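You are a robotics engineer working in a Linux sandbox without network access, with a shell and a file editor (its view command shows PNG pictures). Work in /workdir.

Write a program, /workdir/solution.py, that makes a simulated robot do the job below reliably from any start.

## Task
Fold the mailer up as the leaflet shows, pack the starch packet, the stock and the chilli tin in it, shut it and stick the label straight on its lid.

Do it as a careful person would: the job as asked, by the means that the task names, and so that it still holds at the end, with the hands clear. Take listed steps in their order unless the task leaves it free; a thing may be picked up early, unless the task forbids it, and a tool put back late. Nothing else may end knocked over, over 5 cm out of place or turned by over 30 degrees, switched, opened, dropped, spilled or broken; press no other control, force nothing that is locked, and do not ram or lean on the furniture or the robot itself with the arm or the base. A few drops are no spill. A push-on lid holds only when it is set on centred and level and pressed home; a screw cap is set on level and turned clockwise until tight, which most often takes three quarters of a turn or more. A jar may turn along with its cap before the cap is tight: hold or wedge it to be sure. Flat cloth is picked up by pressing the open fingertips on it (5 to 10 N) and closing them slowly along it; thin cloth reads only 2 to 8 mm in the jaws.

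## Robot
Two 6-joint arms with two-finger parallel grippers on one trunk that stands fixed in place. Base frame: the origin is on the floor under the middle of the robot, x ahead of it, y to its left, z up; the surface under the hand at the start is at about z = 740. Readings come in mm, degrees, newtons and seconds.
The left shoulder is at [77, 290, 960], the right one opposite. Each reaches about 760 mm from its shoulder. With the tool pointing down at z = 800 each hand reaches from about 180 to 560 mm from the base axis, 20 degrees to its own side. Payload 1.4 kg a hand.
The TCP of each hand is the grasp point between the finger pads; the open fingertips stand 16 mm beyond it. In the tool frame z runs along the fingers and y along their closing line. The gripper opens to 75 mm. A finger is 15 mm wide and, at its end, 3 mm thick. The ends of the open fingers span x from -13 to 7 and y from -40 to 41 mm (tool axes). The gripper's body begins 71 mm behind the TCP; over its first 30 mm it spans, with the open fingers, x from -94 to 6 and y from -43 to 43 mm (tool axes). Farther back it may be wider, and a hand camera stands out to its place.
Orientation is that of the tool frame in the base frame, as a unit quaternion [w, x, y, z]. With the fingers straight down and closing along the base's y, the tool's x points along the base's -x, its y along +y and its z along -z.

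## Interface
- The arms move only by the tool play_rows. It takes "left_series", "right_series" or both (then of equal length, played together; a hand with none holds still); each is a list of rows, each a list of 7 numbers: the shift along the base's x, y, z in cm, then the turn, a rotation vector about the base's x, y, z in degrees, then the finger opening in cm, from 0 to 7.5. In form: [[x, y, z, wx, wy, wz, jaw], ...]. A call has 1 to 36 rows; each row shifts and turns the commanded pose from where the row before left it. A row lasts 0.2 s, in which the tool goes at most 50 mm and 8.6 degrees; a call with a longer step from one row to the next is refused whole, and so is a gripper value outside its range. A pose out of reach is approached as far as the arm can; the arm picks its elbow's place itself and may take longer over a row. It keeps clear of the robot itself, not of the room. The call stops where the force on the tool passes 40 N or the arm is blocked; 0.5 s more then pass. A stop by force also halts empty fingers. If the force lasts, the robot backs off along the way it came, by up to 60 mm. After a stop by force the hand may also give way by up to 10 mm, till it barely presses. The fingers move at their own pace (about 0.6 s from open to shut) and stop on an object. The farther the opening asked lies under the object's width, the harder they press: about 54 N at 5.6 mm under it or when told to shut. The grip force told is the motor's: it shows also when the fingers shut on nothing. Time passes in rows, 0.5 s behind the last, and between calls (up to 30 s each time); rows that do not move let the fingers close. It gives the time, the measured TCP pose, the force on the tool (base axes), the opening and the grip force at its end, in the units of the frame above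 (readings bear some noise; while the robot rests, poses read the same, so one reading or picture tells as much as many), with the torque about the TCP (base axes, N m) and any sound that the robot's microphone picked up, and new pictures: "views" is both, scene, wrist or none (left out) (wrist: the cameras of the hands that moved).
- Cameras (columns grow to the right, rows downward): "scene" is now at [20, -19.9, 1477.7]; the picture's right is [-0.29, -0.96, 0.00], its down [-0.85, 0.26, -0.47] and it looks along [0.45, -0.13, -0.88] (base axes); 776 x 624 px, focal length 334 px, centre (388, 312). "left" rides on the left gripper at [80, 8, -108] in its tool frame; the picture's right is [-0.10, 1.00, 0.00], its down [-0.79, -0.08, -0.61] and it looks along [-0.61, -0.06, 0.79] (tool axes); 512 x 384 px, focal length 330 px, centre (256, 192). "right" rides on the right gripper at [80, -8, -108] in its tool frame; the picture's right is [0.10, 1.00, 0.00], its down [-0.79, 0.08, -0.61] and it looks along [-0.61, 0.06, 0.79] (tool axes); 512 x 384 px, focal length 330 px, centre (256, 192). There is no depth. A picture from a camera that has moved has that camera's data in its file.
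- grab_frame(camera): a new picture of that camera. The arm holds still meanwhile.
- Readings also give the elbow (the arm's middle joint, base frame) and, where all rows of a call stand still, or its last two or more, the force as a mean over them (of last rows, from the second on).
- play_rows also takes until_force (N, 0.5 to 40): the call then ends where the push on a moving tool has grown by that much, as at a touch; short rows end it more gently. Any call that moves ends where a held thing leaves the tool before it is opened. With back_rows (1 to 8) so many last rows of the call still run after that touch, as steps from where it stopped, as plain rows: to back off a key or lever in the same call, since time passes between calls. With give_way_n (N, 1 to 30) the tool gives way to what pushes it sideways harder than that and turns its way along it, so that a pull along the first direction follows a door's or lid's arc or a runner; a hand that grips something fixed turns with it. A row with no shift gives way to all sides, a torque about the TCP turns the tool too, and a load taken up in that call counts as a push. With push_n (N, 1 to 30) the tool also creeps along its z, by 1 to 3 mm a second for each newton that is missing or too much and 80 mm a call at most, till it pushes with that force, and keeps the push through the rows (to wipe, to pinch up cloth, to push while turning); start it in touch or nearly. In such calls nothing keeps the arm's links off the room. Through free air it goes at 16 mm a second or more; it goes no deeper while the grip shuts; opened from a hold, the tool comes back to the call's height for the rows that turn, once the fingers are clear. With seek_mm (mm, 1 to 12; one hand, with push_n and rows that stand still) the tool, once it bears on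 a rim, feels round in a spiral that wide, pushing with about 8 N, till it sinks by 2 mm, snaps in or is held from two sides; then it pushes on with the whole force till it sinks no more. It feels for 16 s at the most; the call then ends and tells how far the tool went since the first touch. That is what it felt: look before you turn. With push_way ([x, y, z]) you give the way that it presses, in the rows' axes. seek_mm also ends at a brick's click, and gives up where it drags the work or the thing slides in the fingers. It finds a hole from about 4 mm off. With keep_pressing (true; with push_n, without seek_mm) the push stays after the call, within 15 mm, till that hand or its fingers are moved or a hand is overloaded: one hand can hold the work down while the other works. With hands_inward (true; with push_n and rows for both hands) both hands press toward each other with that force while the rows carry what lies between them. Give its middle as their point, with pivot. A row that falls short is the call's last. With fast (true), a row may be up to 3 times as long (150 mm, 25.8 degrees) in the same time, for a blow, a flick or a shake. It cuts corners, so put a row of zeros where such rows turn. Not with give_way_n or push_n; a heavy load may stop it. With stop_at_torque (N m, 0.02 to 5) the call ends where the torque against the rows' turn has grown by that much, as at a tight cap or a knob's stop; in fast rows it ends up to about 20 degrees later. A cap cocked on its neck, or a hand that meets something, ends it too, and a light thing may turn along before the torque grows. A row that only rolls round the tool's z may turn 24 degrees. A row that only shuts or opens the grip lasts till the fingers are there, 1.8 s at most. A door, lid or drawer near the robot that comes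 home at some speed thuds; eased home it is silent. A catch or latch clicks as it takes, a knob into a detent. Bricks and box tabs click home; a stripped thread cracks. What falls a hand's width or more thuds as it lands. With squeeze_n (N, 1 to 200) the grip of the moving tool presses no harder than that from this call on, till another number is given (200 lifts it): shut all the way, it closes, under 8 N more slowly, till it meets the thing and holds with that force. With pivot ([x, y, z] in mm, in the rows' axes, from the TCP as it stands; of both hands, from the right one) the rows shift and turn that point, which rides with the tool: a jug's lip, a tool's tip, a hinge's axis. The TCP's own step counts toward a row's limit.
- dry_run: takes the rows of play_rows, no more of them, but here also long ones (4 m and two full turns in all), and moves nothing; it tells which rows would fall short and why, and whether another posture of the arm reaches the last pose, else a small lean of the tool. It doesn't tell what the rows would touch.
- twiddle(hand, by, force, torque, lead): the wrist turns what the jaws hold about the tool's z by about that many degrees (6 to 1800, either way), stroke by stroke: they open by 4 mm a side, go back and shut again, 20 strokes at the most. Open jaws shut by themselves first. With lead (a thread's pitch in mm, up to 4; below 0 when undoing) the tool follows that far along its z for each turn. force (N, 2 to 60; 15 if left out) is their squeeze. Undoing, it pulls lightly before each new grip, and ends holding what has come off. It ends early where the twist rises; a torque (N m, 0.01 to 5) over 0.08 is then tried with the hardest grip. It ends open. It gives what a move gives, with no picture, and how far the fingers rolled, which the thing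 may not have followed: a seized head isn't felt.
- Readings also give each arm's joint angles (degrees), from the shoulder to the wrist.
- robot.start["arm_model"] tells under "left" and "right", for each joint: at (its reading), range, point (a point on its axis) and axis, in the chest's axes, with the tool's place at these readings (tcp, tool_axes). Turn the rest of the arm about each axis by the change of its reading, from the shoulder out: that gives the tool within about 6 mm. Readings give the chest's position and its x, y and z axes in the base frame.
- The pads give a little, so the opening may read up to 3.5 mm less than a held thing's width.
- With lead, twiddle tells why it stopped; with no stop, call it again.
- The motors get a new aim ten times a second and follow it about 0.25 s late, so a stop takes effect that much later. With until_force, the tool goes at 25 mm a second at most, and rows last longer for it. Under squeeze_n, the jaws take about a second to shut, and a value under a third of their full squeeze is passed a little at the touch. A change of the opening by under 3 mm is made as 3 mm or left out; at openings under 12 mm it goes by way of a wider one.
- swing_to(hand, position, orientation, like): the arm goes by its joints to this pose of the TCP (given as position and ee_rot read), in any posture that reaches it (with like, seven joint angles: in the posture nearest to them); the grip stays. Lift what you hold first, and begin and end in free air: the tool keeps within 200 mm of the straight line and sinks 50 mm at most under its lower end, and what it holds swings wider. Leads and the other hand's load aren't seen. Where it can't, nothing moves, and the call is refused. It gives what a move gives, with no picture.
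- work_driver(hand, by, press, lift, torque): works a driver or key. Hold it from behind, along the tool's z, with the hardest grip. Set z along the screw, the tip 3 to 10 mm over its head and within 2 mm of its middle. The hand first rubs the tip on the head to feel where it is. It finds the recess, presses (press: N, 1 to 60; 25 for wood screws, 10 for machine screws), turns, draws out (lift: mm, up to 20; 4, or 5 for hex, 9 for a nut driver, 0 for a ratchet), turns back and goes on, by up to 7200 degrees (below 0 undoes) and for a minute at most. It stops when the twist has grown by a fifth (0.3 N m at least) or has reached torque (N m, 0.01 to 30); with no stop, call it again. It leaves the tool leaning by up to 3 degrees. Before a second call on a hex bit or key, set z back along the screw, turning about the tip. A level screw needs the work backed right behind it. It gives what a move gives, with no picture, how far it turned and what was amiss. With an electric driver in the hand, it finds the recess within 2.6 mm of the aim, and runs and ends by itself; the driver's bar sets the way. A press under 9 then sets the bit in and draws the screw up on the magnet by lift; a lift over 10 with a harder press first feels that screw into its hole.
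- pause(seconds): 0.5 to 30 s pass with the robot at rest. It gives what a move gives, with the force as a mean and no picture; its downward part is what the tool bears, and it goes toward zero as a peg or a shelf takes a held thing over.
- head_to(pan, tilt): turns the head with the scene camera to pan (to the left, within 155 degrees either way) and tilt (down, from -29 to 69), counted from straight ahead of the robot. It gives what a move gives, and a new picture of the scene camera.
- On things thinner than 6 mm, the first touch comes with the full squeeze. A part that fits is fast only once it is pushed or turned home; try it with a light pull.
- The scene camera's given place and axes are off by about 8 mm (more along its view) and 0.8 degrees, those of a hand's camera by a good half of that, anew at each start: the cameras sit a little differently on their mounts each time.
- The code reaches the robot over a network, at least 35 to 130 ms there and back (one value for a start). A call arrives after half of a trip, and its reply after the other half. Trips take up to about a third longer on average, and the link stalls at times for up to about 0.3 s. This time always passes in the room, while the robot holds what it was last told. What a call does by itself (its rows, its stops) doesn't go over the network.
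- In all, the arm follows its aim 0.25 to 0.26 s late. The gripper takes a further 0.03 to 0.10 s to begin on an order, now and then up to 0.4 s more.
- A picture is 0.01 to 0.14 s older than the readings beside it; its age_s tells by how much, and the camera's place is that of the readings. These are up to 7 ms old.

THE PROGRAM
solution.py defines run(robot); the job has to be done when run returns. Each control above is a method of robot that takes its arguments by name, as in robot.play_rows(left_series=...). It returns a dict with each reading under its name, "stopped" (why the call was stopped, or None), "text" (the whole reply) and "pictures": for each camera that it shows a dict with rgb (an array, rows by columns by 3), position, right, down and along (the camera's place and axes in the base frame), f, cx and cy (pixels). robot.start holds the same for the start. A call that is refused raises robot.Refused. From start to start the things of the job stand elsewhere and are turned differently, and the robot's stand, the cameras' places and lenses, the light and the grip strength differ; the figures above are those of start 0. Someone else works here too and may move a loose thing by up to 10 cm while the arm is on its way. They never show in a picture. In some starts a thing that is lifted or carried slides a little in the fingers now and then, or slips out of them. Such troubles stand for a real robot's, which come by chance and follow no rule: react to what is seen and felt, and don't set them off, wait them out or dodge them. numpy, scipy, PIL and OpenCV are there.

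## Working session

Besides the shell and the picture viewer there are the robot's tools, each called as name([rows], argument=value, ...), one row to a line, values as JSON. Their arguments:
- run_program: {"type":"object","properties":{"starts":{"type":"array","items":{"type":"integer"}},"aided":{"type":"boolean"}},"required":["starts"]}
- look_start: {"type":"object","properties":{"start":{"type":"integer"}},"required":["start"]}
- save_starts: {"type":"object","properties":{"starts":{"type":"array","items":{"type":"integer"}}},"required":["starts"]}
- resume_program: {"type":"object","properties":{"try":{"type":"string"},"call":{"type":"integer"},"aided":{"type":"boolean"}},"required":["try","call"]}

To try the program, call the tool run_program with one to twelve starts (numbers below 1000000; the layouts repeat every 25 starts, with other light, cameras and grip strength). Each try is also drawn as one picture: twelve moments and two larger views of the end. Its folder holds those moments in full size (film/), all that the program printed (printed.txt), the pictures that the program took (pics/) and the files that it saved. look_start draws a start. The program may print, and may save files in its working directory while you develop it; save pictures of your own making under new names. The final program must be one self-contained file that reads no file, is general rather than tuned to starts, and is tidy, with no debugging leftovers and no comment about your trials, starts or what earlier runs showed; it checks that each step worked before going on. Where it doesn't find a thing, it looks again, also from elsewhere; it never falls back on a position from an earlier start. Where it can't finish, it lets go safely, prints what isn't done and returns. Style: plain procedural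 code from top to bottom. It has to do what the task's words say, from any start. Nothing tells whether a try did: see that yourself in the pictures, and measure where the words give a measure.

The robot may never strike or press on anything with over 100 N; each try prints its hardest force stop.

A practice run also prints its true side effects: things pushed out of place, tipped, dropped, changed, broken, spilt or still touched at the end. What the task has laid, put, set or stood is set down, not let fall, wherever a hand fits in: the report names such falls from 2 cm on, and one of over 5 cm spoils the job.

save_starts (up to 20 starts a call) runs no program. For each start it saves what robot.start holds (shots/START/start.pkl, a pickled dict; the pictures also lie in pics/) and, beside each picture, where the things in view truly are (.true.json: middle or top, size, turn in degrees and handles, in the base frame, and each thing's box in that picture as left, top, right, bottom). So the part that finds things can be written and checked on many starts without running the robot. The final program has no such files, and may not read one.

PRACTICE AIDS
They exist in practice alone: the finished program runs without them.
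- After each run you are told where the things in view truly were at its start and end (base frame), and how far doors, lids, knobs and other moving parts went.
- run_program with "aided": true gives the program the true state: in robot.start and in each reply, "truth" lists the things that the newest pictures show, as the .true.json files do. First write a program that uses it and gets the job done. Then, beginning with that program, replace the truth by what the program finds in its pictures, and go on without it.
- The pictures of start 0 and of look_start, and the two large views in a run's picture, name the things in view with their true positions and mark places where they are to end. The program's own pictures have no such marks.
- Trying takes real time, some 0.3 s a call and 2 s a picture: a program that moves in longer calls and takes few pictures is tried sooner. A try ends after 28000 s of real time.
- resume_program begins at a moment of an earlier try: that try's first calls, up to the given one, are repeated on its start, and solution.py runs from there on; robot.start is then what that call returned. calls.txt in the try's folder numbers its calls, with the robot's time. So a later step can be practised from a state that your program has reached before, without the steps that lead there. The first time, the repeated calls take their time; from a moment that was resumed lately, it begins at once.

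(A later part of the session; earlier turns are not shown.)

View /workdir/pics/m.png

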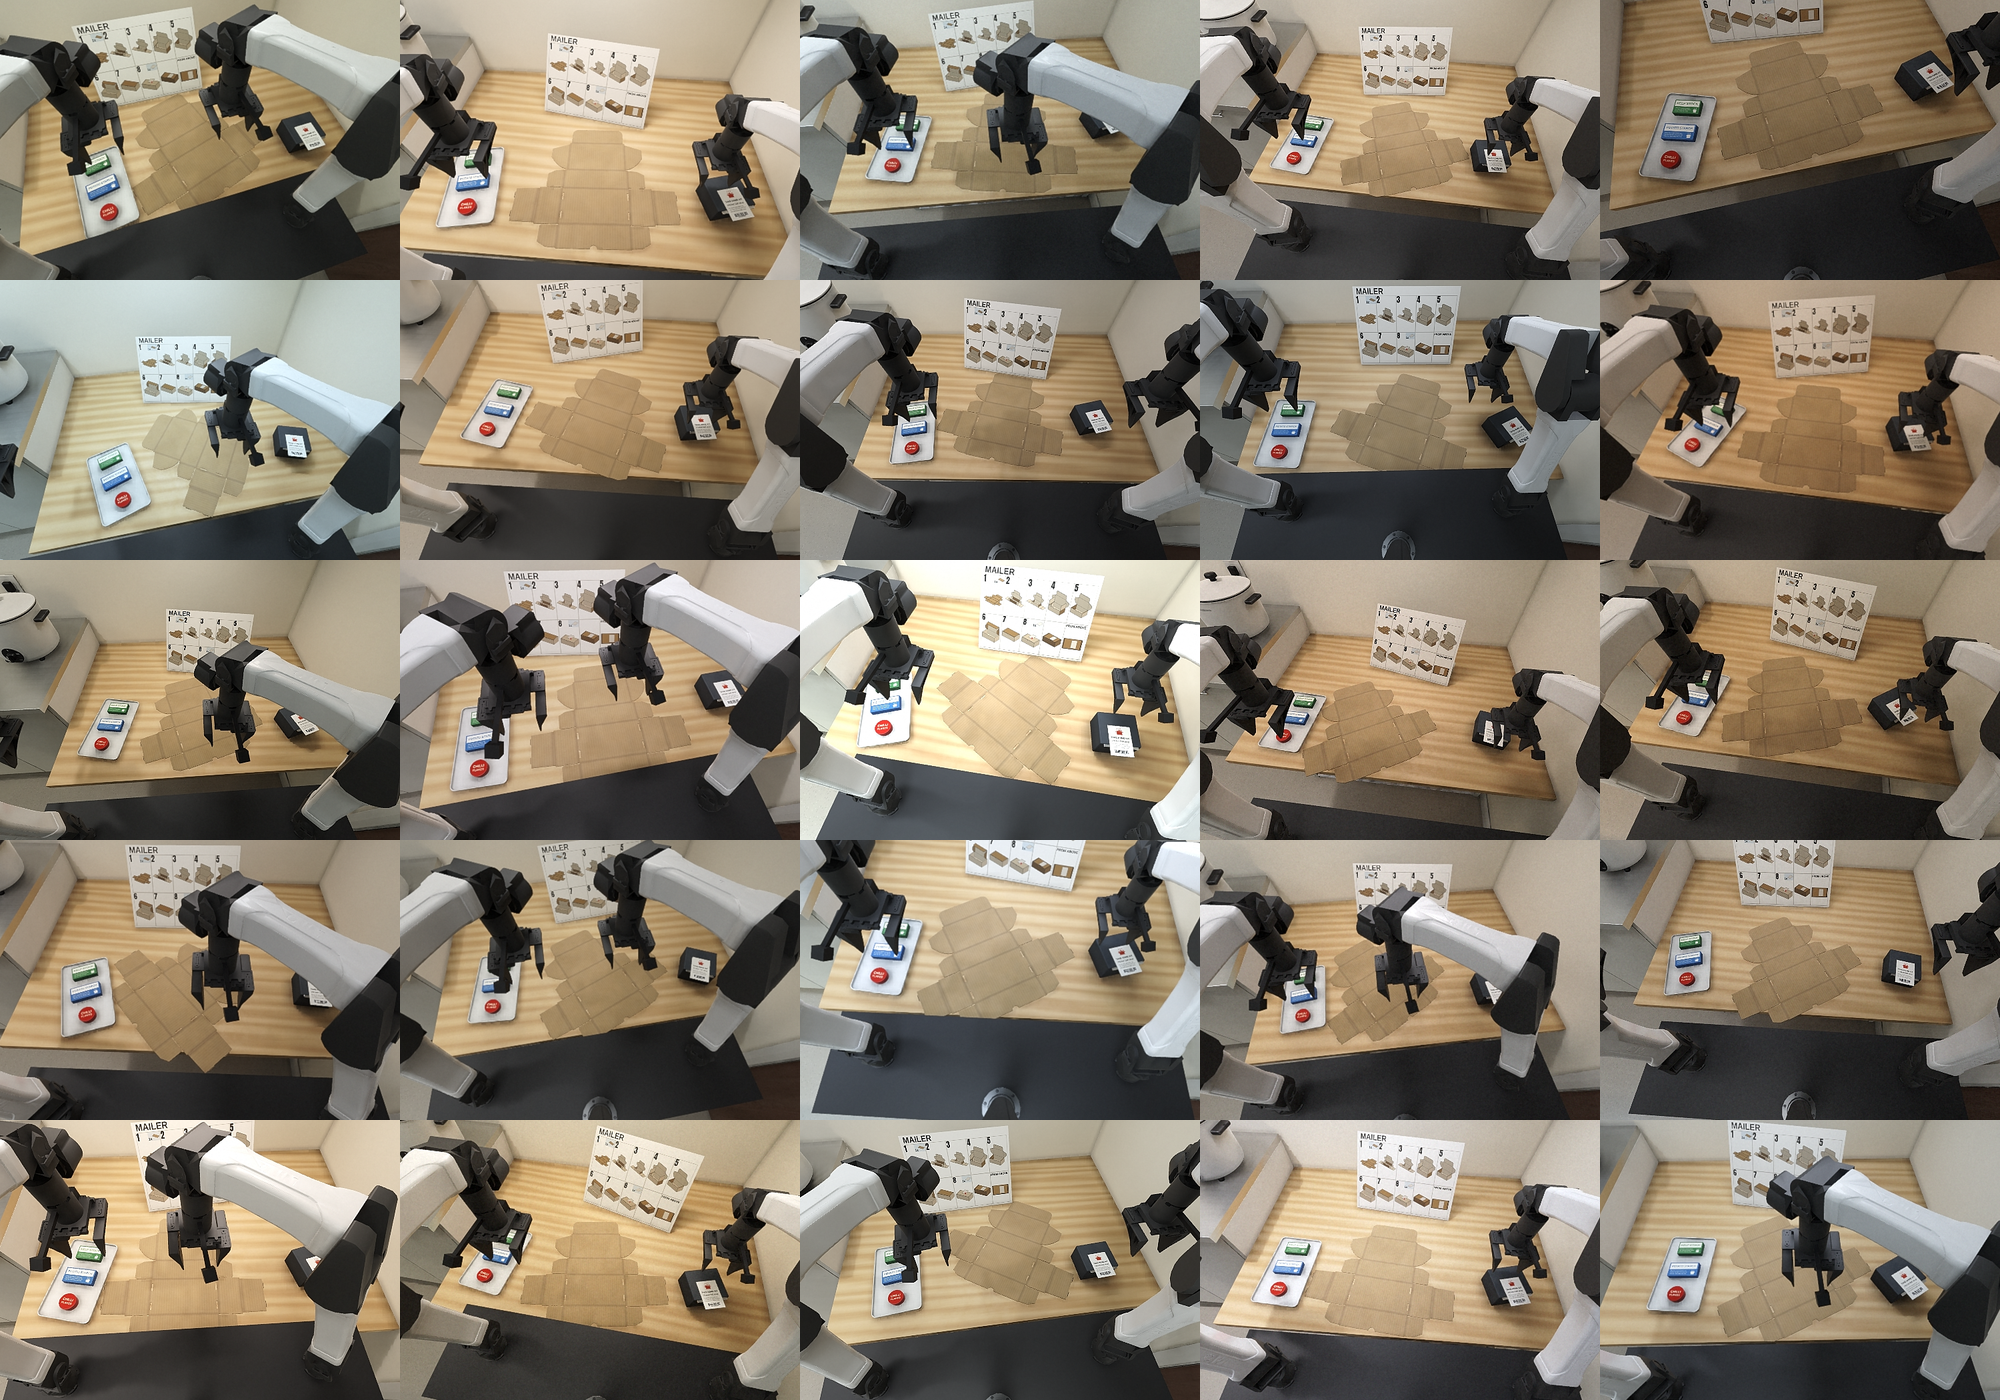

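View /workdir/pics/m2.png

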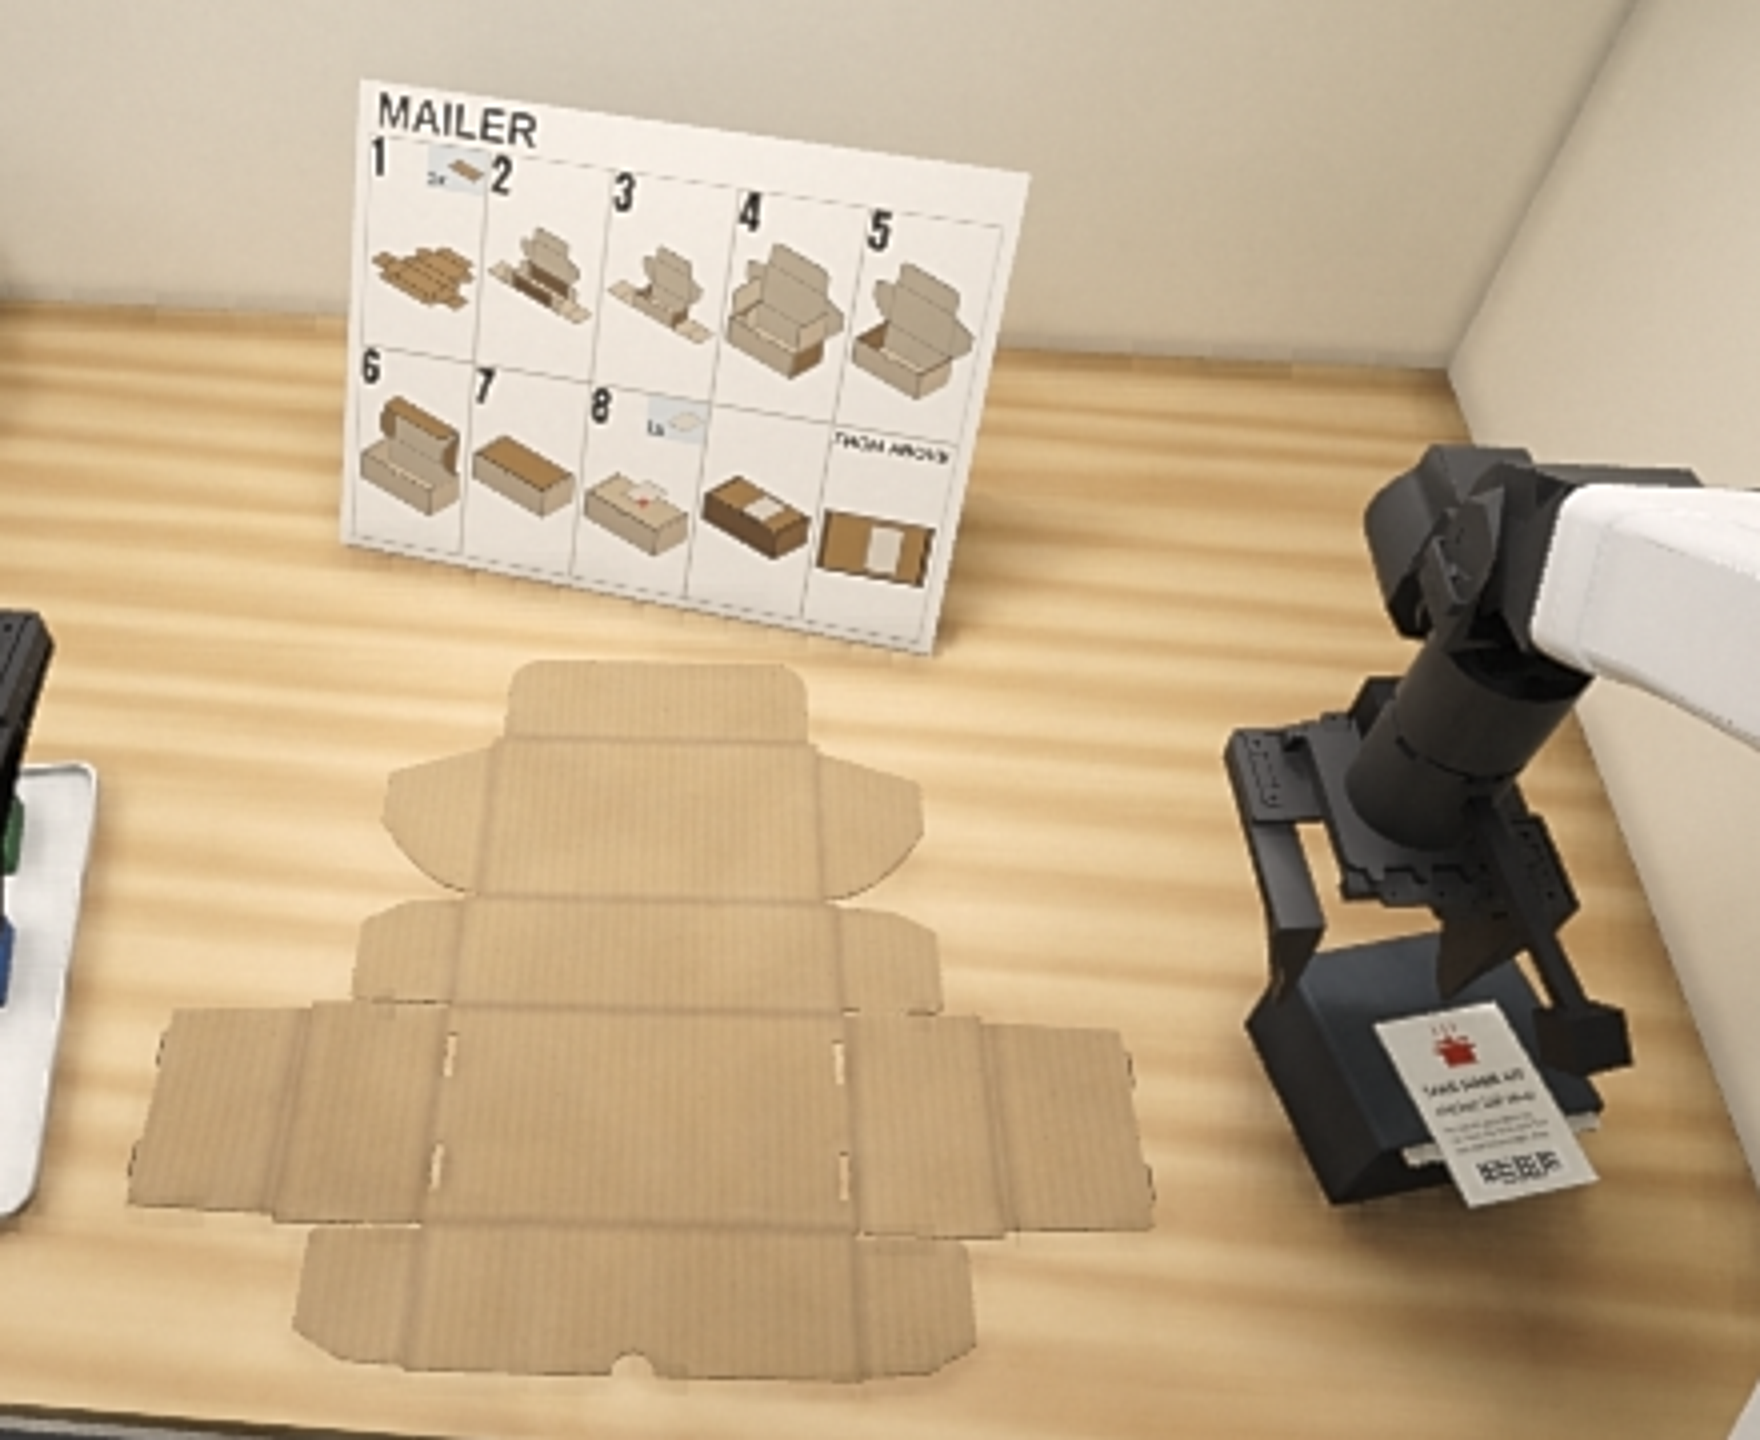

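```bash
mkdir -p /workdir/dev; cd /workdir
cat > solution.py <<'E'
import os, sys, json, time
import numpy as np
from scipy.spatial.transform import Rotation as Rot

def run(robot):
    print(os.getcwd(), os.listdir('.'), os.path.exists('/workdir/dev'), sys.version)
    print([a for a in dir(robot) if not a.startswith('__')])
    s = robot.start
    print(s.keys())
    for t in s.get('truth', []): print(t)
    def show(r, h):
        print(r['time'], r[h+'_position'], r[h+'_ee_rot'], r[h+'_wrist_force'], r[h+'_width'], r['stopped'])
    t0=time.time()
    r = robot.play_rows(left_series=[[0,0,0,0,0,0,7.5]])
    print(r['text']); print(r.keys())
    for i in range(4):
        r = robot.play_rows(left_series=[[0,0,0,0,0,0,7.5]]); show(r,'left')
    for i in range(4):
        r = robot.play_rows(left_series=[[0.2,0,0,0,0,0,7.5]]); show(r,'left')
    for i in range(4):
        r = robot.play_rows(left_series=[[0,0,-0.2,0,0,0,7.5]]); show(r,'left')
    for i in range(4):
        r = robot.play_rows(left_series=[[0,0,0.2,0,0,0,7.5]]); show(r,'left')
    for i in range(4):
        r = robot.play_rows(left_series=[[0,0.2,0,0,0,0,7.5]]); show(r,'left')
    print(time.time()-t0)
    # leaflet
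    r = robot.play_rows(left_series=[[1.2,-2.5,-0.6,0,-4.0,0,7.5]]*14, views='wrist'); show(r,'left')
    r = robot.play_rows(left_series=[[1.5,0,0,0,0,0,7.5]]*5, views='wrist'); show(r,'left')
    print(r['text'])
    r = robot.head_to(pan=0,tilt=50)
    for t in r.get('truth', []): print(t)
    print(robot.dry_run(left_series=[[50,0,0,0,0,0,7.5]]))
    print(time.time()-t0)
E
```

```text
(no output)
```

run_program(starts=[1], aided=true)

```text
start 1: the program ran to its end; ended at 23 s after 25 calls; force stops 0; side effects: none; picture: runs/003_start1/film.png
truly, at the start (base frame, mm): mailer middle [367.0, 38.0, 741.0], turned -87.0 degrees; starch packet middle [416.0, 452.0, 754.0], turned -77.0 degrees; mailer inside top [371.0, 38.0, 743.0], turned -87.0 degrees; stock middle [504.0, 468.0, 754.0], turned -77.0 degrees; chilli tin middle [327.0, 436.0, 754.0], turned -80.0 degrees; label middle [372.0, -374.0, 815.0], turned -75.0 degrees; label feeder middle [406.0, -364.0, 777.0], turned -75.0 degrees; mailer right inner wall middle [378.0, -191.0, 741.0], turned to 0.0 degrees (shut 90.0, open 0.0); mailer right wall top middle [376.0, -151.0, 741.0], turned to 0.0 degrees (shut 90.0, open 0.0); mailer right outer wall middle [374.0, -112.0, 741.0], turned to 0.0 degrees (shut 90.0, open 0.0); mailer right back ear middle [470.0, -94.0, 741.0], turned to 0.0 degrees (shut 90.0, open 0.0); mailer right front ear middle [277.0, -104.0, 741.0], turned to -0.0 degrees (shut 90.0, open 0.0); mailer left inner wall middle [356.0, 267.0, 741.0], turned to 0.0 degrees (shut 90.0, open 0.0); mailer left wall top middle [357.0, 228.0, 741.0], turned to 0.0 degrees (shut 90.0, open 0.0); mailer left outer wall middle [359.0, 188.0, 741.0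], turned to 0.0 degrees (shut 90.0, open 0.0); mailer left front ear middle [264.0, 171.0, 741.0], turned to -0.0 degrees (shut 90.0, open 0.0)
truly, at the end (base frame, mm): mailer middle [367.0, 38.0, 741.0], turned -87.0 degrees; mailer inside top [371.0, 38.0, 743.0], turned -87.0 degrees; label middle [372.0, -374.0, 815.0], turned -75.0 degrees; label feeder middle [406.0, -364.0, 777.0], turned -75.0 degrees; mailer right inner wall middle [378.0, -191.0, 741.0], turned to 0.0 degrees (shut 90.0, open 0.0); mailer right lid wing middle [568.0, -81.0, 741.0], turned to 0.0 degrees (shut 90.0, open 0.0); mailer lid middle [561.0, 48.0, 741.0], turned to -0.0 degrees (shut 90.0, open 0.0); mailer right wall top middle [376.0, -151.0, 741.0], turned to 0.0 degrees (shut 90.0, open 0.0); mailer right back ear middle [470.0, -94.0, 741.0], turned to 0.0 degrees (shut 90.0, open 0.0); mailer back wall middle [465.0, 43.0, 741.0], turned to -0.0 degrees (shut 90.0, open 0.0); mailer tuck flap middle [654.0, 52.0, 741.0], turned to -0.0 degrees (shut 90.0, open 0.0); mailer right outer wall middle [374.0, -112.0, 741.0], turned to 0.0 degrees (shut 90.0, open 0.0); mailer right front ear middle [277.0, -104.0, 741.0], turned to -0.0 degrees (shut 90.0, open 0.0); mailer left lid wing middle [555.0, 177.0, 741.0], turned to 0.0 degrees (shut 90.0, open 0.0); mailer left back ear middle [457.0, 180.0, 741.0], turned to 0.0 degrees (shut 90.0, open 0.0); mailer leaflet middle [838.0, 64.0, 873.0], turned -100.0 degrees
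truly, parts that move: mailer right inner wall turns from 90 (shut) to 0 (open) degrees: 0 at the start, 0 to 0 on the way, 0 at the end; mailer right wall top turns from 90 (shut) to 0 (open) degrees: 0 at the start, 0 to 0 on the way, 0 at the end; mailer right outer wall turns from 90 (shut) to 0 (open) degrees: 0 at the start, 0 to 0 on the way, 0 at the end; mailer right back ear turns from 90 (shut) to 0 (open) degrees: 0 at the start, 0 to 0 on the way, 0 at the end; mailer right front ear turns from 90 (shut) to 0 (open) degrees: -0 at the start, -0 to -0 on the way, -0 at the end; mailer left inner wall turns from 90 (shut) to 0 (open) degrees: 0 at the start, 0 to 0 on the way, 0 at the end; mailer left wall top turns from 90 (shut) to 0 (open) degrees: 0 at the start, 0 to 0 on the way, 0 at the end; mailer left outer wall turns from 90 (shut) to 0 (open) degrees: 0 at the start, 0 to 0 on the way, 0 at the end
], 'yaw': -75.0, 'tilt': 0, 'foot_top_z': [740.0, 815.0]}, {'name': 'mailer right inner wall', 'centre': [378.0, -191.0, 741.0], 'handles': [[380.0, -219.0, 741.0]], 'moves': 'turns', 'axis': [-1.0, -0.05, 0.0], 'pivot': [377.0, -155.0, 741.0], 'now': 0.0, 'shut_open': [90.0, 0.0]}, {'name': 'mailer right lid wing', 'centre': [568.0, -81.0, 741.0], 'handles': [[581.0, -109.0, 741.0]], 'moves': 'turns', 'axis': [-1.0, -0.05, 0.0], 'pivot': [565.0, -54.0, 741.0], 'now': 0.0, 'shut_open': [90.0, 0.0]}, {'name': 'mailer lid', 'centre': [561.0, 48.0, 741.0], 'moves': 'turns', 'axis': [0.05, -1.0, 0.0], 'pivot': [501.0, 45.0, 741.0], 'now': -0.0, 'shut_open': [90.0, 0.0]}, {'name': 'mailer right wall top', 'centre': [376.0, -151.0, 741.0], 'moves': 'turns', 'axis': [-1.0, -0.05, 0.0], 'pivot': [376.0, -148.0, 741.0], 'now': 0.0, 'shut_open': [90.0, 0.0]}, {'name':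 'mailer right back ear', 'centre': [470.0, -94.0, 741.0], 'handles': [[468.0, -116.0, 741.0]], 'moves': 'turns', 'axis': [-1.0, -0.05, 0.0], 'pivot': [471.0, -67.0, 741.0], 'now': 0.0, 'shut_open': [90.0, 0.0]}, {'name': 'mailer back wall', 'centre': [465.0, 43.0, 741.0], 'moves': 'turns', 'axis': [0.05, -1.0, 0.0], 'pivot': [428.0, 41.0, 741.0], 'now': -0.0, 'shut_open': [90.0, 0.0]}, {'name': 'mailer tuck flap', 'centre': [654.0, 52.0, 741.0], 'handles': [[679.0, 54.0, 741.0]], 'moves': 'turns', 'axis': [0.05, -1.0, 0.0], 'pivot': [621.0, 51.0, 741.0], 'now': -0.0, 'shut_open': [90.0, 0.0]}, {'name': 'mailer right outer wall', 'centre': [374.0, -112.0, 741.0], 'moves': 'turns', 'axis': [-1.0, -0.05, 0.0], 'pivot': [373.0, -75.0, 741.0], 'now': 0.0, 'shut_open': [90.0, 0.0]}, {'name': 'mailer right front ear', 'centre': [277.0, -104.0, 741.0], 'handles': [[282.0, -126.0, 741.0]], 'moves': 'turns', 'axis': [-1.0, -0.05, 0.0], 'pivot': [274.0, -77.0, 741.0], 'now': -0.0, 'shut_open': [90.0, 0.0]}, {'name': 'mailer left lid wing', 'centre': [555.0, 177.0, 741.0], 'handles': [[565.0, 206.0, 741.0]], 'moves': 'turns', 'axis': [1.0, 0.05, 0.0], 'pivot': [554.0, 150.0, 741.0], 'now': 0.0, 'shut_open': [90.0, 0.0]}, {'name': 'mailer left back ear', 'centre': [457.0, 180.0, 741.0], 'handles': [[452.0, 202.0, 741.0]], 'moves': 'turns', 'axis': [1.0, 0.05, 0.0], 'pivot': [460.0, 153.0, 741.0], 'now': 0.0, 'shut_open': [90.0, 0.0]}, {'name': 'mailer leaflet', 'centre': [838.0, 64.0, 873.0], 'size': [420.0, 193.0, 265.0], 'yaw': -100.0, 'tilt': 0, 'foot_top_z': [740.0, 1005.0]}], 'pictures': {}}
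22.77685785293579
```

```bash
cd /workdir; ls -R runs/003_start1; cut -c1-400 runs/003_start1/printed.txt | grep -v "^{'name" | head -120; head -5 runs/003_start1/calls.txt | cut -c1-300
```

```text
runs/003_start1:
calls.txt
film
film.png
pics
printed.txt
solution.py

runs/003_start1/film:
00_0s.png
01_0s.png
02_6s.png
03_6s.png
04_11s.png
05_11s.png
06_17s.png
07_17s.png
08_23s.png
09_23s.png
10_23s.png
11_23s.png

runs/003_start1/pics:
000_left.json
000_left.png
000_right.json
000_right.png
000_scene.json
000_scene.png
025_left.json
025_left.png
026_left.json
026_left.png
027_scene.json
027_scene.png
/workdir/runs/003_start1 ['.link', 'solution.py', 'printed.txt', 'pics'] True 3.13.15 (main, Aug  5 2026, 12:25:43) [GCC 15.3.0]
['Refused', '_answer', '_n', 'start']
dict_keys(['stopped', 'text', 'time', 'left_position', 'left_ee_rot', 'left_wrist_force', 'left_ft_torque', 'left_width', 'left_finger_force', 'left_joint angles', 'left_elbow', 'right_position', 'right_ee_rot', 'right_wrist_force', 'right_ft_torque', 'right_width', 'right_finger_force', 'right_joint angles', 'right_elbow', 'chest position', 'chest axes', 'head pan, tilt', 'truth', 'pictures', 'ar
time: 0.8
left_position: [304.9, 320.4, 1007.4]
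left_ee_rot: [-0.002, 0.006, 1.0, -0.004]
left_wrist_force: [0.2, 0.0, -0.1]
left_mean force: [-0.27, -0.24, -0.01]
left_ft_torque: [0.04, 0.02, -0.02]
left_width: 75.0
left_finger_force: 0.1
left_joint angles: [-4.2, 4.1, 0.0, 94.1, 81.9, 89.6, -4.8]
left_elbow: [98.9, 303.1, 1223.0]
right_position: [395.4, -298.3, 884.3]
right_ee_rot: [-0.003, -0.003, 1.0, 0.002]
right_wrist_force: [0.1, 0.7, -0.6]
right_mean force: [-0.16, 0.19, -0.04]
right_ft_torque: [0.0, -0.03, -0.03]
right_width: 75.0
right_finger_force: 0.1
right_joint angles: [0.2, 26.7, 0.0, 93.5, 60.1, 89.8, -0.2]
right_elbow: [199.1, -299.1, 1196.1]
left joints allow a turn about the tool's z of: [120.0, -130.0]
chest position: [0.0, -0.0, 960.0]
chest axes: [[1.0, 0.0, 0.0], [0.0, 1.0, 0.0], [0.0, 0.0, 1.0]]
head pan, tilt: [3.3, 52.2]
dict_keys(['stopped', 'text', 'time', 'left_position', 'left_ee_rot', 'left_wrist_force', 'left_mean force', 'left_ft_torque', 'left_width', 'left_finger_force', 'left_joint angles', 'left_elbow', 'right_position', 'right_ee_rot', 'right_wrist_force', 'right_mean force', 'right_ft_torque', 'right_width', 'right_finger_force', 'right_joint angles', 'right_elbow', "left joints allow a turn about the
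1.6 [304.9, 320.4, 1007.4] [-0.002, 0.006, 1.0, -0.004] [0.0, -0.5, 0.4] 75.0 None
2.4 [304.9, 320.4, 1007.4] [-0.002, 0.006, 1.0, -0.004] [-0.1, 1.0, -0.5] 75.0 None
3.2 [304.9, 320.4, 1007.4] [-0.002, 0.005, 1.0, -0.004] [0.1, 0.3, -0.2] 75.0 None
4.0 [304.9, 320.4, 1007.4] [-0.002, 0.005, 1.0, -0.004] [-0.8, 0.2, 0.0] 75.0 None
4.8 [305.0, 320.4, 1007.4] [-0.002, 0.006, 1.0, -0.004] [-2.1, -0.1, -0.4] 75.0 None
5.5 [306.6, 320.3, 1007.0] [-0.002, 0.006, 1.0, -0.004] [-2.3, 0.3, -1.1] 75.0 None
6.3 [308.5, 320.6, 1006.7] [-0.002, 0.006, 1.0, -0.004] [-2.1, 0.0, -0.6] 75.0 None
7.1 [310.0, 320.7, 1006.6] [-0.003, 0.006, 1.0, -0.004] [-2.6, -0.4, -2.6] 75.0 None
7.9 [310.5, 320.6, 1006.5] [-0.002, 0.006, 1.0, -0.004] [-2.4, -0.1, -0.4] 75.0 None
8.7 [312.6, 320.4, 1005.6] [0.003, 0.006, 1.0, -0.004] [0.6, 0.4, 1.5] 75.0 None
9.5 [311.7, 320.1, 1003.4] [0.001, 0.006, 1.0, -0.003] [0.2, 0.9, 2.0] 75.0 None
10.3 [312.1, 320.5, 1001.4] [0.001, 0.006, 1.0, -0.003] [-0.1, -0.3, 0.9] 75.0 None
11.1 [311.7, 320.2, 1001.5] [0.0, 0.006, 1.0, -0.003] [-1.5, 0.2, -1.3] 75.0 None
11.9 [310.9, 320.5, 1001.8] [-0.002, 0.006, 1.0, -0.004] [-0.9, 0.7, -1.5] 75.0 None
12.7 [310.8, 320.7, 1002.8] [-0.002, 0.006, 1.0, -0.004] [-2.8, 0.3, -2.1] 75.0 None
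13.4 [311.6, 320.7, 1006.2] [0.0, 0.006, 1.0, -0.003] [-1.7, -0.3, -1.0] 75.0 None
14.2 [311.3, 321.3, 1007.4] [-0.001, 0.005, 1.0, -0.003] [-2.2, -1.0, -1.5] 75.0 None
15.0 [311.0, 323.0, 1006.6] [-0.002, 0.004, 1.0, -0.003] [-2.1, -0.6, -1.7] 75.0 None
15.8 [310.9, 324.8, 1006.6] [-0.002, 0.003, 1.0, -0.003] [-2.5, -0.9, -1.4] 75.0 None
16.6 [311.4, 326.4, 1007.8] [0.0, 0.004, 1.0, -0.003] [-2.0, -1.2, -0.5] 75.0 None
14.886258840560913
20.0 [479.6, -17.8, 925.3] [0.466, 0.004, 0.885, -0.002] [-0.9, 2.4, 0.0] 75.0 None
21.6 [554.5, -21.5, 928.6] [0.472, 0.002, 0.881, -0.004] [-4.1, 3.8, -0.9] 75.0 None
time: 21.6
left_position: [554.5, -21.5, 928.6]
left_ee_rot: [0.472, 0.002, 0.881, -0.004]
left_wrist_force: [-4.1, 3.8, -0.9]
left_ft_torque: [-0.02, -0.07, 0.03]
left_width: 75.0
left_finger_force: 0.1
left_joint angles: [40.0, 41.3, 0.0, 74.5, 14.9, 121.9, 24.8]
left_elbow: [209.0, 174.9, 1158.0]
right_position: [395.4, -298.4, 884.3]
right_ee_rot: [-0.003, -0.003, 1.0, 0.002]
right_wrist_force: [0.2, 1.0, 0.0]
right_ft_torque: [-0.03, 0.0, -0.03]
right_width: 75.0
right_finger_force: 0.1
right_joint angles: [0.2, 26.7, 0.0, 93.5, 60.1, 89.8, -0.2]
right_elbow: [199.1, -299.1, 1196.1]
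left joints allow a turn about the tool's z of: [140.0, -90.0]
chest position: [0.0, -0.0, 960.0]
chest axes: [[1.0, 0.0, 0.0], [0.0, 1.0, 0.0], [0.0, 0.0, 1.0]]
head pan, tilt: [3.3, 52.2]
{'stopped': None, 'text': 'left hand would fall short: row 1 (row 1: the arm is stretched; short by 407.0 mm and 0.0 degrees; no clear posture reaches the last pose from here)', 'left hand would fall short': 'row 1 (row 1: the arm is stretched; short by 407.0 mm and 0.0 degrees; no clear posture reaches the last pose from here)', 'truth': [{'name': 'mailer', 'centre': [367.0, 38.0, 741.0], 'size':
22.77685785293579
1 0.8 s play_rows
2 1.6 s play_rows
3 2.4 s play_rows
4 3.2 s play_rows
5 4.0 s play_rows
```

```bash
cd /workdir; python3 -c "
from PIL import Image
im=Image.new('RGB',(2048,1536//2))
im.paste(Image.open('runs/003_start1/pics/025_left.png').rotate(180).resize((1024,768),Image.BICUBIC),(0,0))
im.paste(Image.open('runs/003_start1/pics/026_left.png').rotate(180).resize((1024,768),Image.BICUBIC),(1024,0))
im.save('pics/m.png')"
```

```text
(no output)
```

View /workdir/pics/m.png

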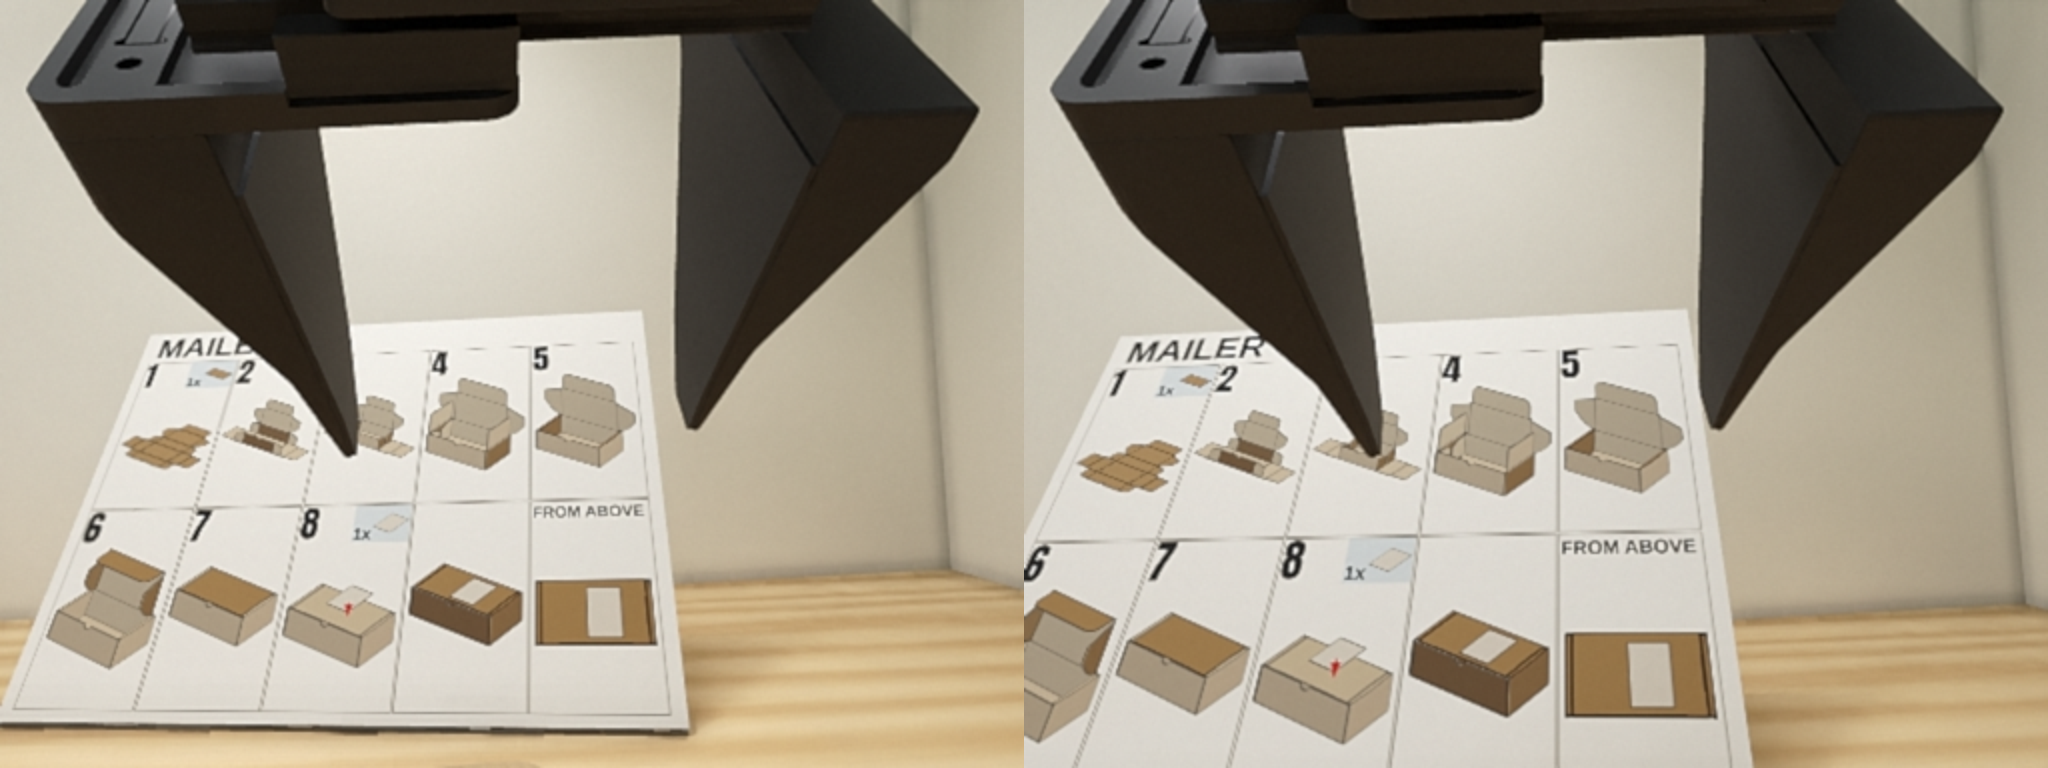

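View /workdir/runs/003_start1/film.png

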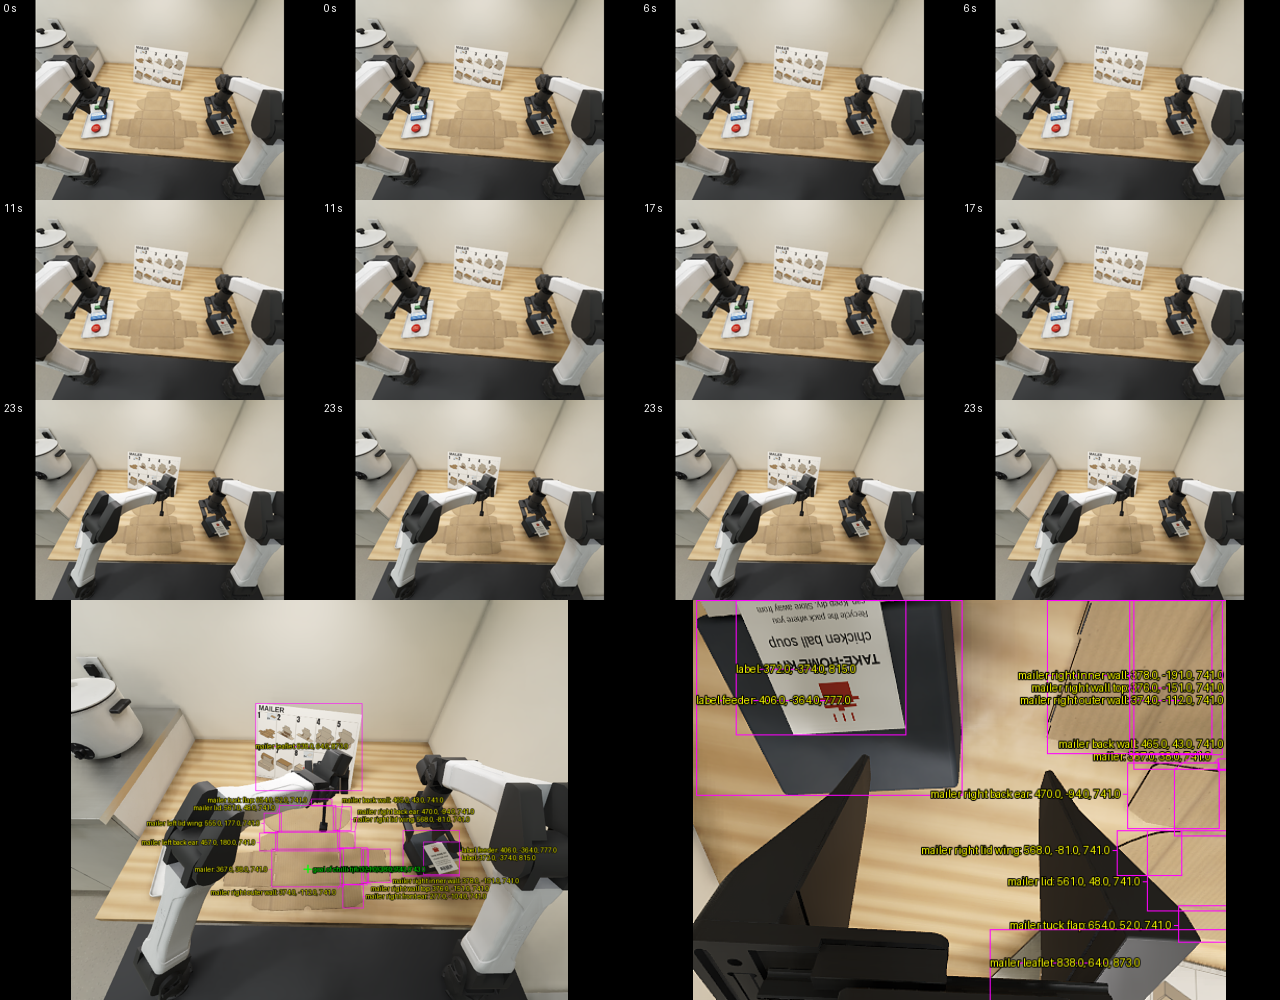

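```bash
cd /workdir; cat > dev/lib.py <<'E'
import numpy as np, json, os, pickle
from scipy.spatial.transform import Rotation as Rot
np.set_printoptions(precision=1, suppress=True, linewidth=200)
S = {}
HANDS = ('left', 'right')
DOWN = np.array([[-1., 0, 0], [0, 1, 0], [0, 0, -1]])
def rz(a): return Rot.from_euler('z', a, degrees=True).as_matrix()
def ry(a): return Rot.from_euler('y', a, degrees=True).as_matrix()
def rx(a): return Rot.from_euler('x', a, degrees=True).as_matrix()
def qmat(q): return Rot.from_quat([q[1], q[2], q[3], q[0]]).as_matrix()
def rotvec(R): return Rot.from_matrix(R).as_rotvec(degrees=True)
def turn(v): return Rot.from_rotvec(v, degrees=True).as_matrix()
def pose(h):
    r = S['last']
    return np.array(r[h + '_position'], float), qmat(r[h + '_ee_rot'])
def force(h): return np.array(S['last'][h + '_wrist_force'])
def note(r):
    if 'left_position' in r: S['last'] = r
    for t in r.get('truth', []): S['truth'][t['name']] = t
    S['seen'] = [t['name'] for t in r.get('truth', [])]
    S['n'] += 1
    S['log'].append({'n': S['n'], 'cmd': dict(S['cmd']), 'jaw': dict(S['jaw']), 'r': {k: v for k, v in r.items()}})
    return r
def save():
    pickle.dump({'log': S['log'], 'extra': S.get('extra')}, open('log.pkl', 'wb'))
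def init(robot, prev=None, call=None):
    S.update(robot=robot, last=robot.start, truth={}, n=0, log=[], cmd={}, jaw={})
    for t in robot.start.get('truth', []): S['truth'][t['name']] = t
    for h in HANDS:
        S['cmd'][h] = pose(h); S['jaw'][h] = robot.start[h + '_width']
    if prev:
        d = pickle.load(open(f'/workdir/runs/{prev}/log.pkl', 'rb'))
        S['extra'] = d['extra']
        for e in d['log']:
            if e['n'] <= call:
                S['cmd'] = dict(e['cmd']); S['jaw'] = dict(e['jaw']); S['n'] = e['n']
                for t in e['r'].get('truth', []): S['truth'][t['name']] = t
                S['log'].append({**e, 'r': {k: v for k, v in e['r'].items() if k != 'pictures'}})
def path(h, wps, step, ang):
    """wps: list of (p,R,jaw) -> dense list"""
    p0, R0 = S['cmd'][h]; j0 = S['jaw'][h]; out = []
    for w in wps:
        p, R = np.array(w[0], float), w[1]; j = w[2] if len(w) > 2 and w[2] is not None else j0
        rv = rotvec(R @ R0.T)
        n = max(1, int(np.ceil(max(np.linalg.norm(p - p0) / step, np.linalg.norm(rv) / ang) - 1e-6)))
        for i in range(1, n + 1):
            out.append((p0 + (p - p0) * i / n, turn(rv * i / n) @ R0, j))
        p0, R0, j0 = p, R, j
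    return out
def move(left=None, right=None, step=30, ang=7, hold=0, **kw):
    dense = {h: path(h, w, step, ang) for h, w in (('left', left), ('right', right)) if w is not None}
    n = max(len(d) for d in dense.values()) + hold
    for d in dense.values(): d += [d[-1]] * (n - len(d))
    views = kw.pop('views', None)
    for a in range(0, n, 36):
        args = dict(kw)
        for h, d in dense.items():
            p0, R0 = S['cmd'][h]; rows = []
            for p, R, j in d[a:a + 36]:
                rows.append([*((p - p0) / 10), *rotvec(R @ R0.T), min(7.5, max(0, j / 10))]); p0, R0 = p, R
            args[h + '_series'] = [[float(x) for x in r] for r in rows]
            S['cmd'][h] = (p0, R0); S['jaw'][h] = j
        if views and a + 36 >= n: args['views'] = views
        r = S['robot'].play_rows(**args)
        S['last'] = r
        if r['stopped'] or 'push_n' in kw or 'give_way_n' in kw:
            if r['stopped']: print('STOPPED', r['stopped'])
            for h in dense: S['cmd'][h] = pose(h)
        note(r)
        extra = [k for k in r if 'sound' in k or 'short' in k or 'heard' in k]
        for k in extra: print('   >>', k, r[k])
        if r['stopped']: break
    return r
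def grab(c): return note(S['robot'].grab_frame(camera=c))
def head(pan, tilt): return note(S['robot'].head_to(pan=pan, tilt=tilt))
def pause(t): return note(S['robot'].pause(seconds=t))
def show(h, tag=''):
    p, R = pose(h); c, C = S['cmd'][h]; r = S['last']
    print(f"#{S['n']} {tag} {h} t={r['time']} p={p} err={p-c} rerr={rotvec(R@C.T)} F={force(h)} w={r[h+'_width']} q={r[h+'_joint angles']}")
def angles():
    return ' '.join(f"{''.join(w[0] for w in n.split()[1:]).upper()}={t['now']:.0f}" for n, t in sorted(S['truth'].items()) if 'now' in t and n in S['seen'])
E
cat > solution.py <<'E'
import sys; sys.path.insert(0,'/workdir/dev')
from lib import *
def run(robot):
    init(robot)
    try: main(robot)
    finally: save()
def main(robot):
    # left gripper in front of right camera
    move(left=[([400,60,900],DOWN,75)], right=[([400,-250,900],DOWN,75)], views='wrist')
    move(left=[([400,60,900],DOWN,38)], right=[([400,-250,900],DOWN,38)], hold=3, views='wrist')
    move(left=[([400,60,900],DOWN,0)], right=[([400,-250,900],DOWN,0)], hold=3, views='wrist')
    # right looks left horizontally
    R = rz(90)@ry(-52)@DOWN
    move(left=[([400,60,900],DOWN,0)], right=[([400,-90,960],R,75)]); show('right'); grab('right')
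    for a in (-45,-90,-135):
        move(left=[([400,60,900],rz(a)@DOWN,0)]); show('left'); grab('right')
    move(left=[([400,60,900],rz(-90)@DOWN,75)]); show('left'); grab('right')
    move(left=[([400,60,900],rz(0)@DOWN,0)], right=[([400,-250,900],DOWN,0)])
    move(left=[([367,80,790],DOWN,0)]); show('left')
    for z in range(770,725,-4):
        move(left=[([367,80,z],DOWN,0)],hold=1); show('left')
    grab('left')
    move(left=[([367,80,850],DOWN,0)]); show('left')
E
```

```text
(no output)
```

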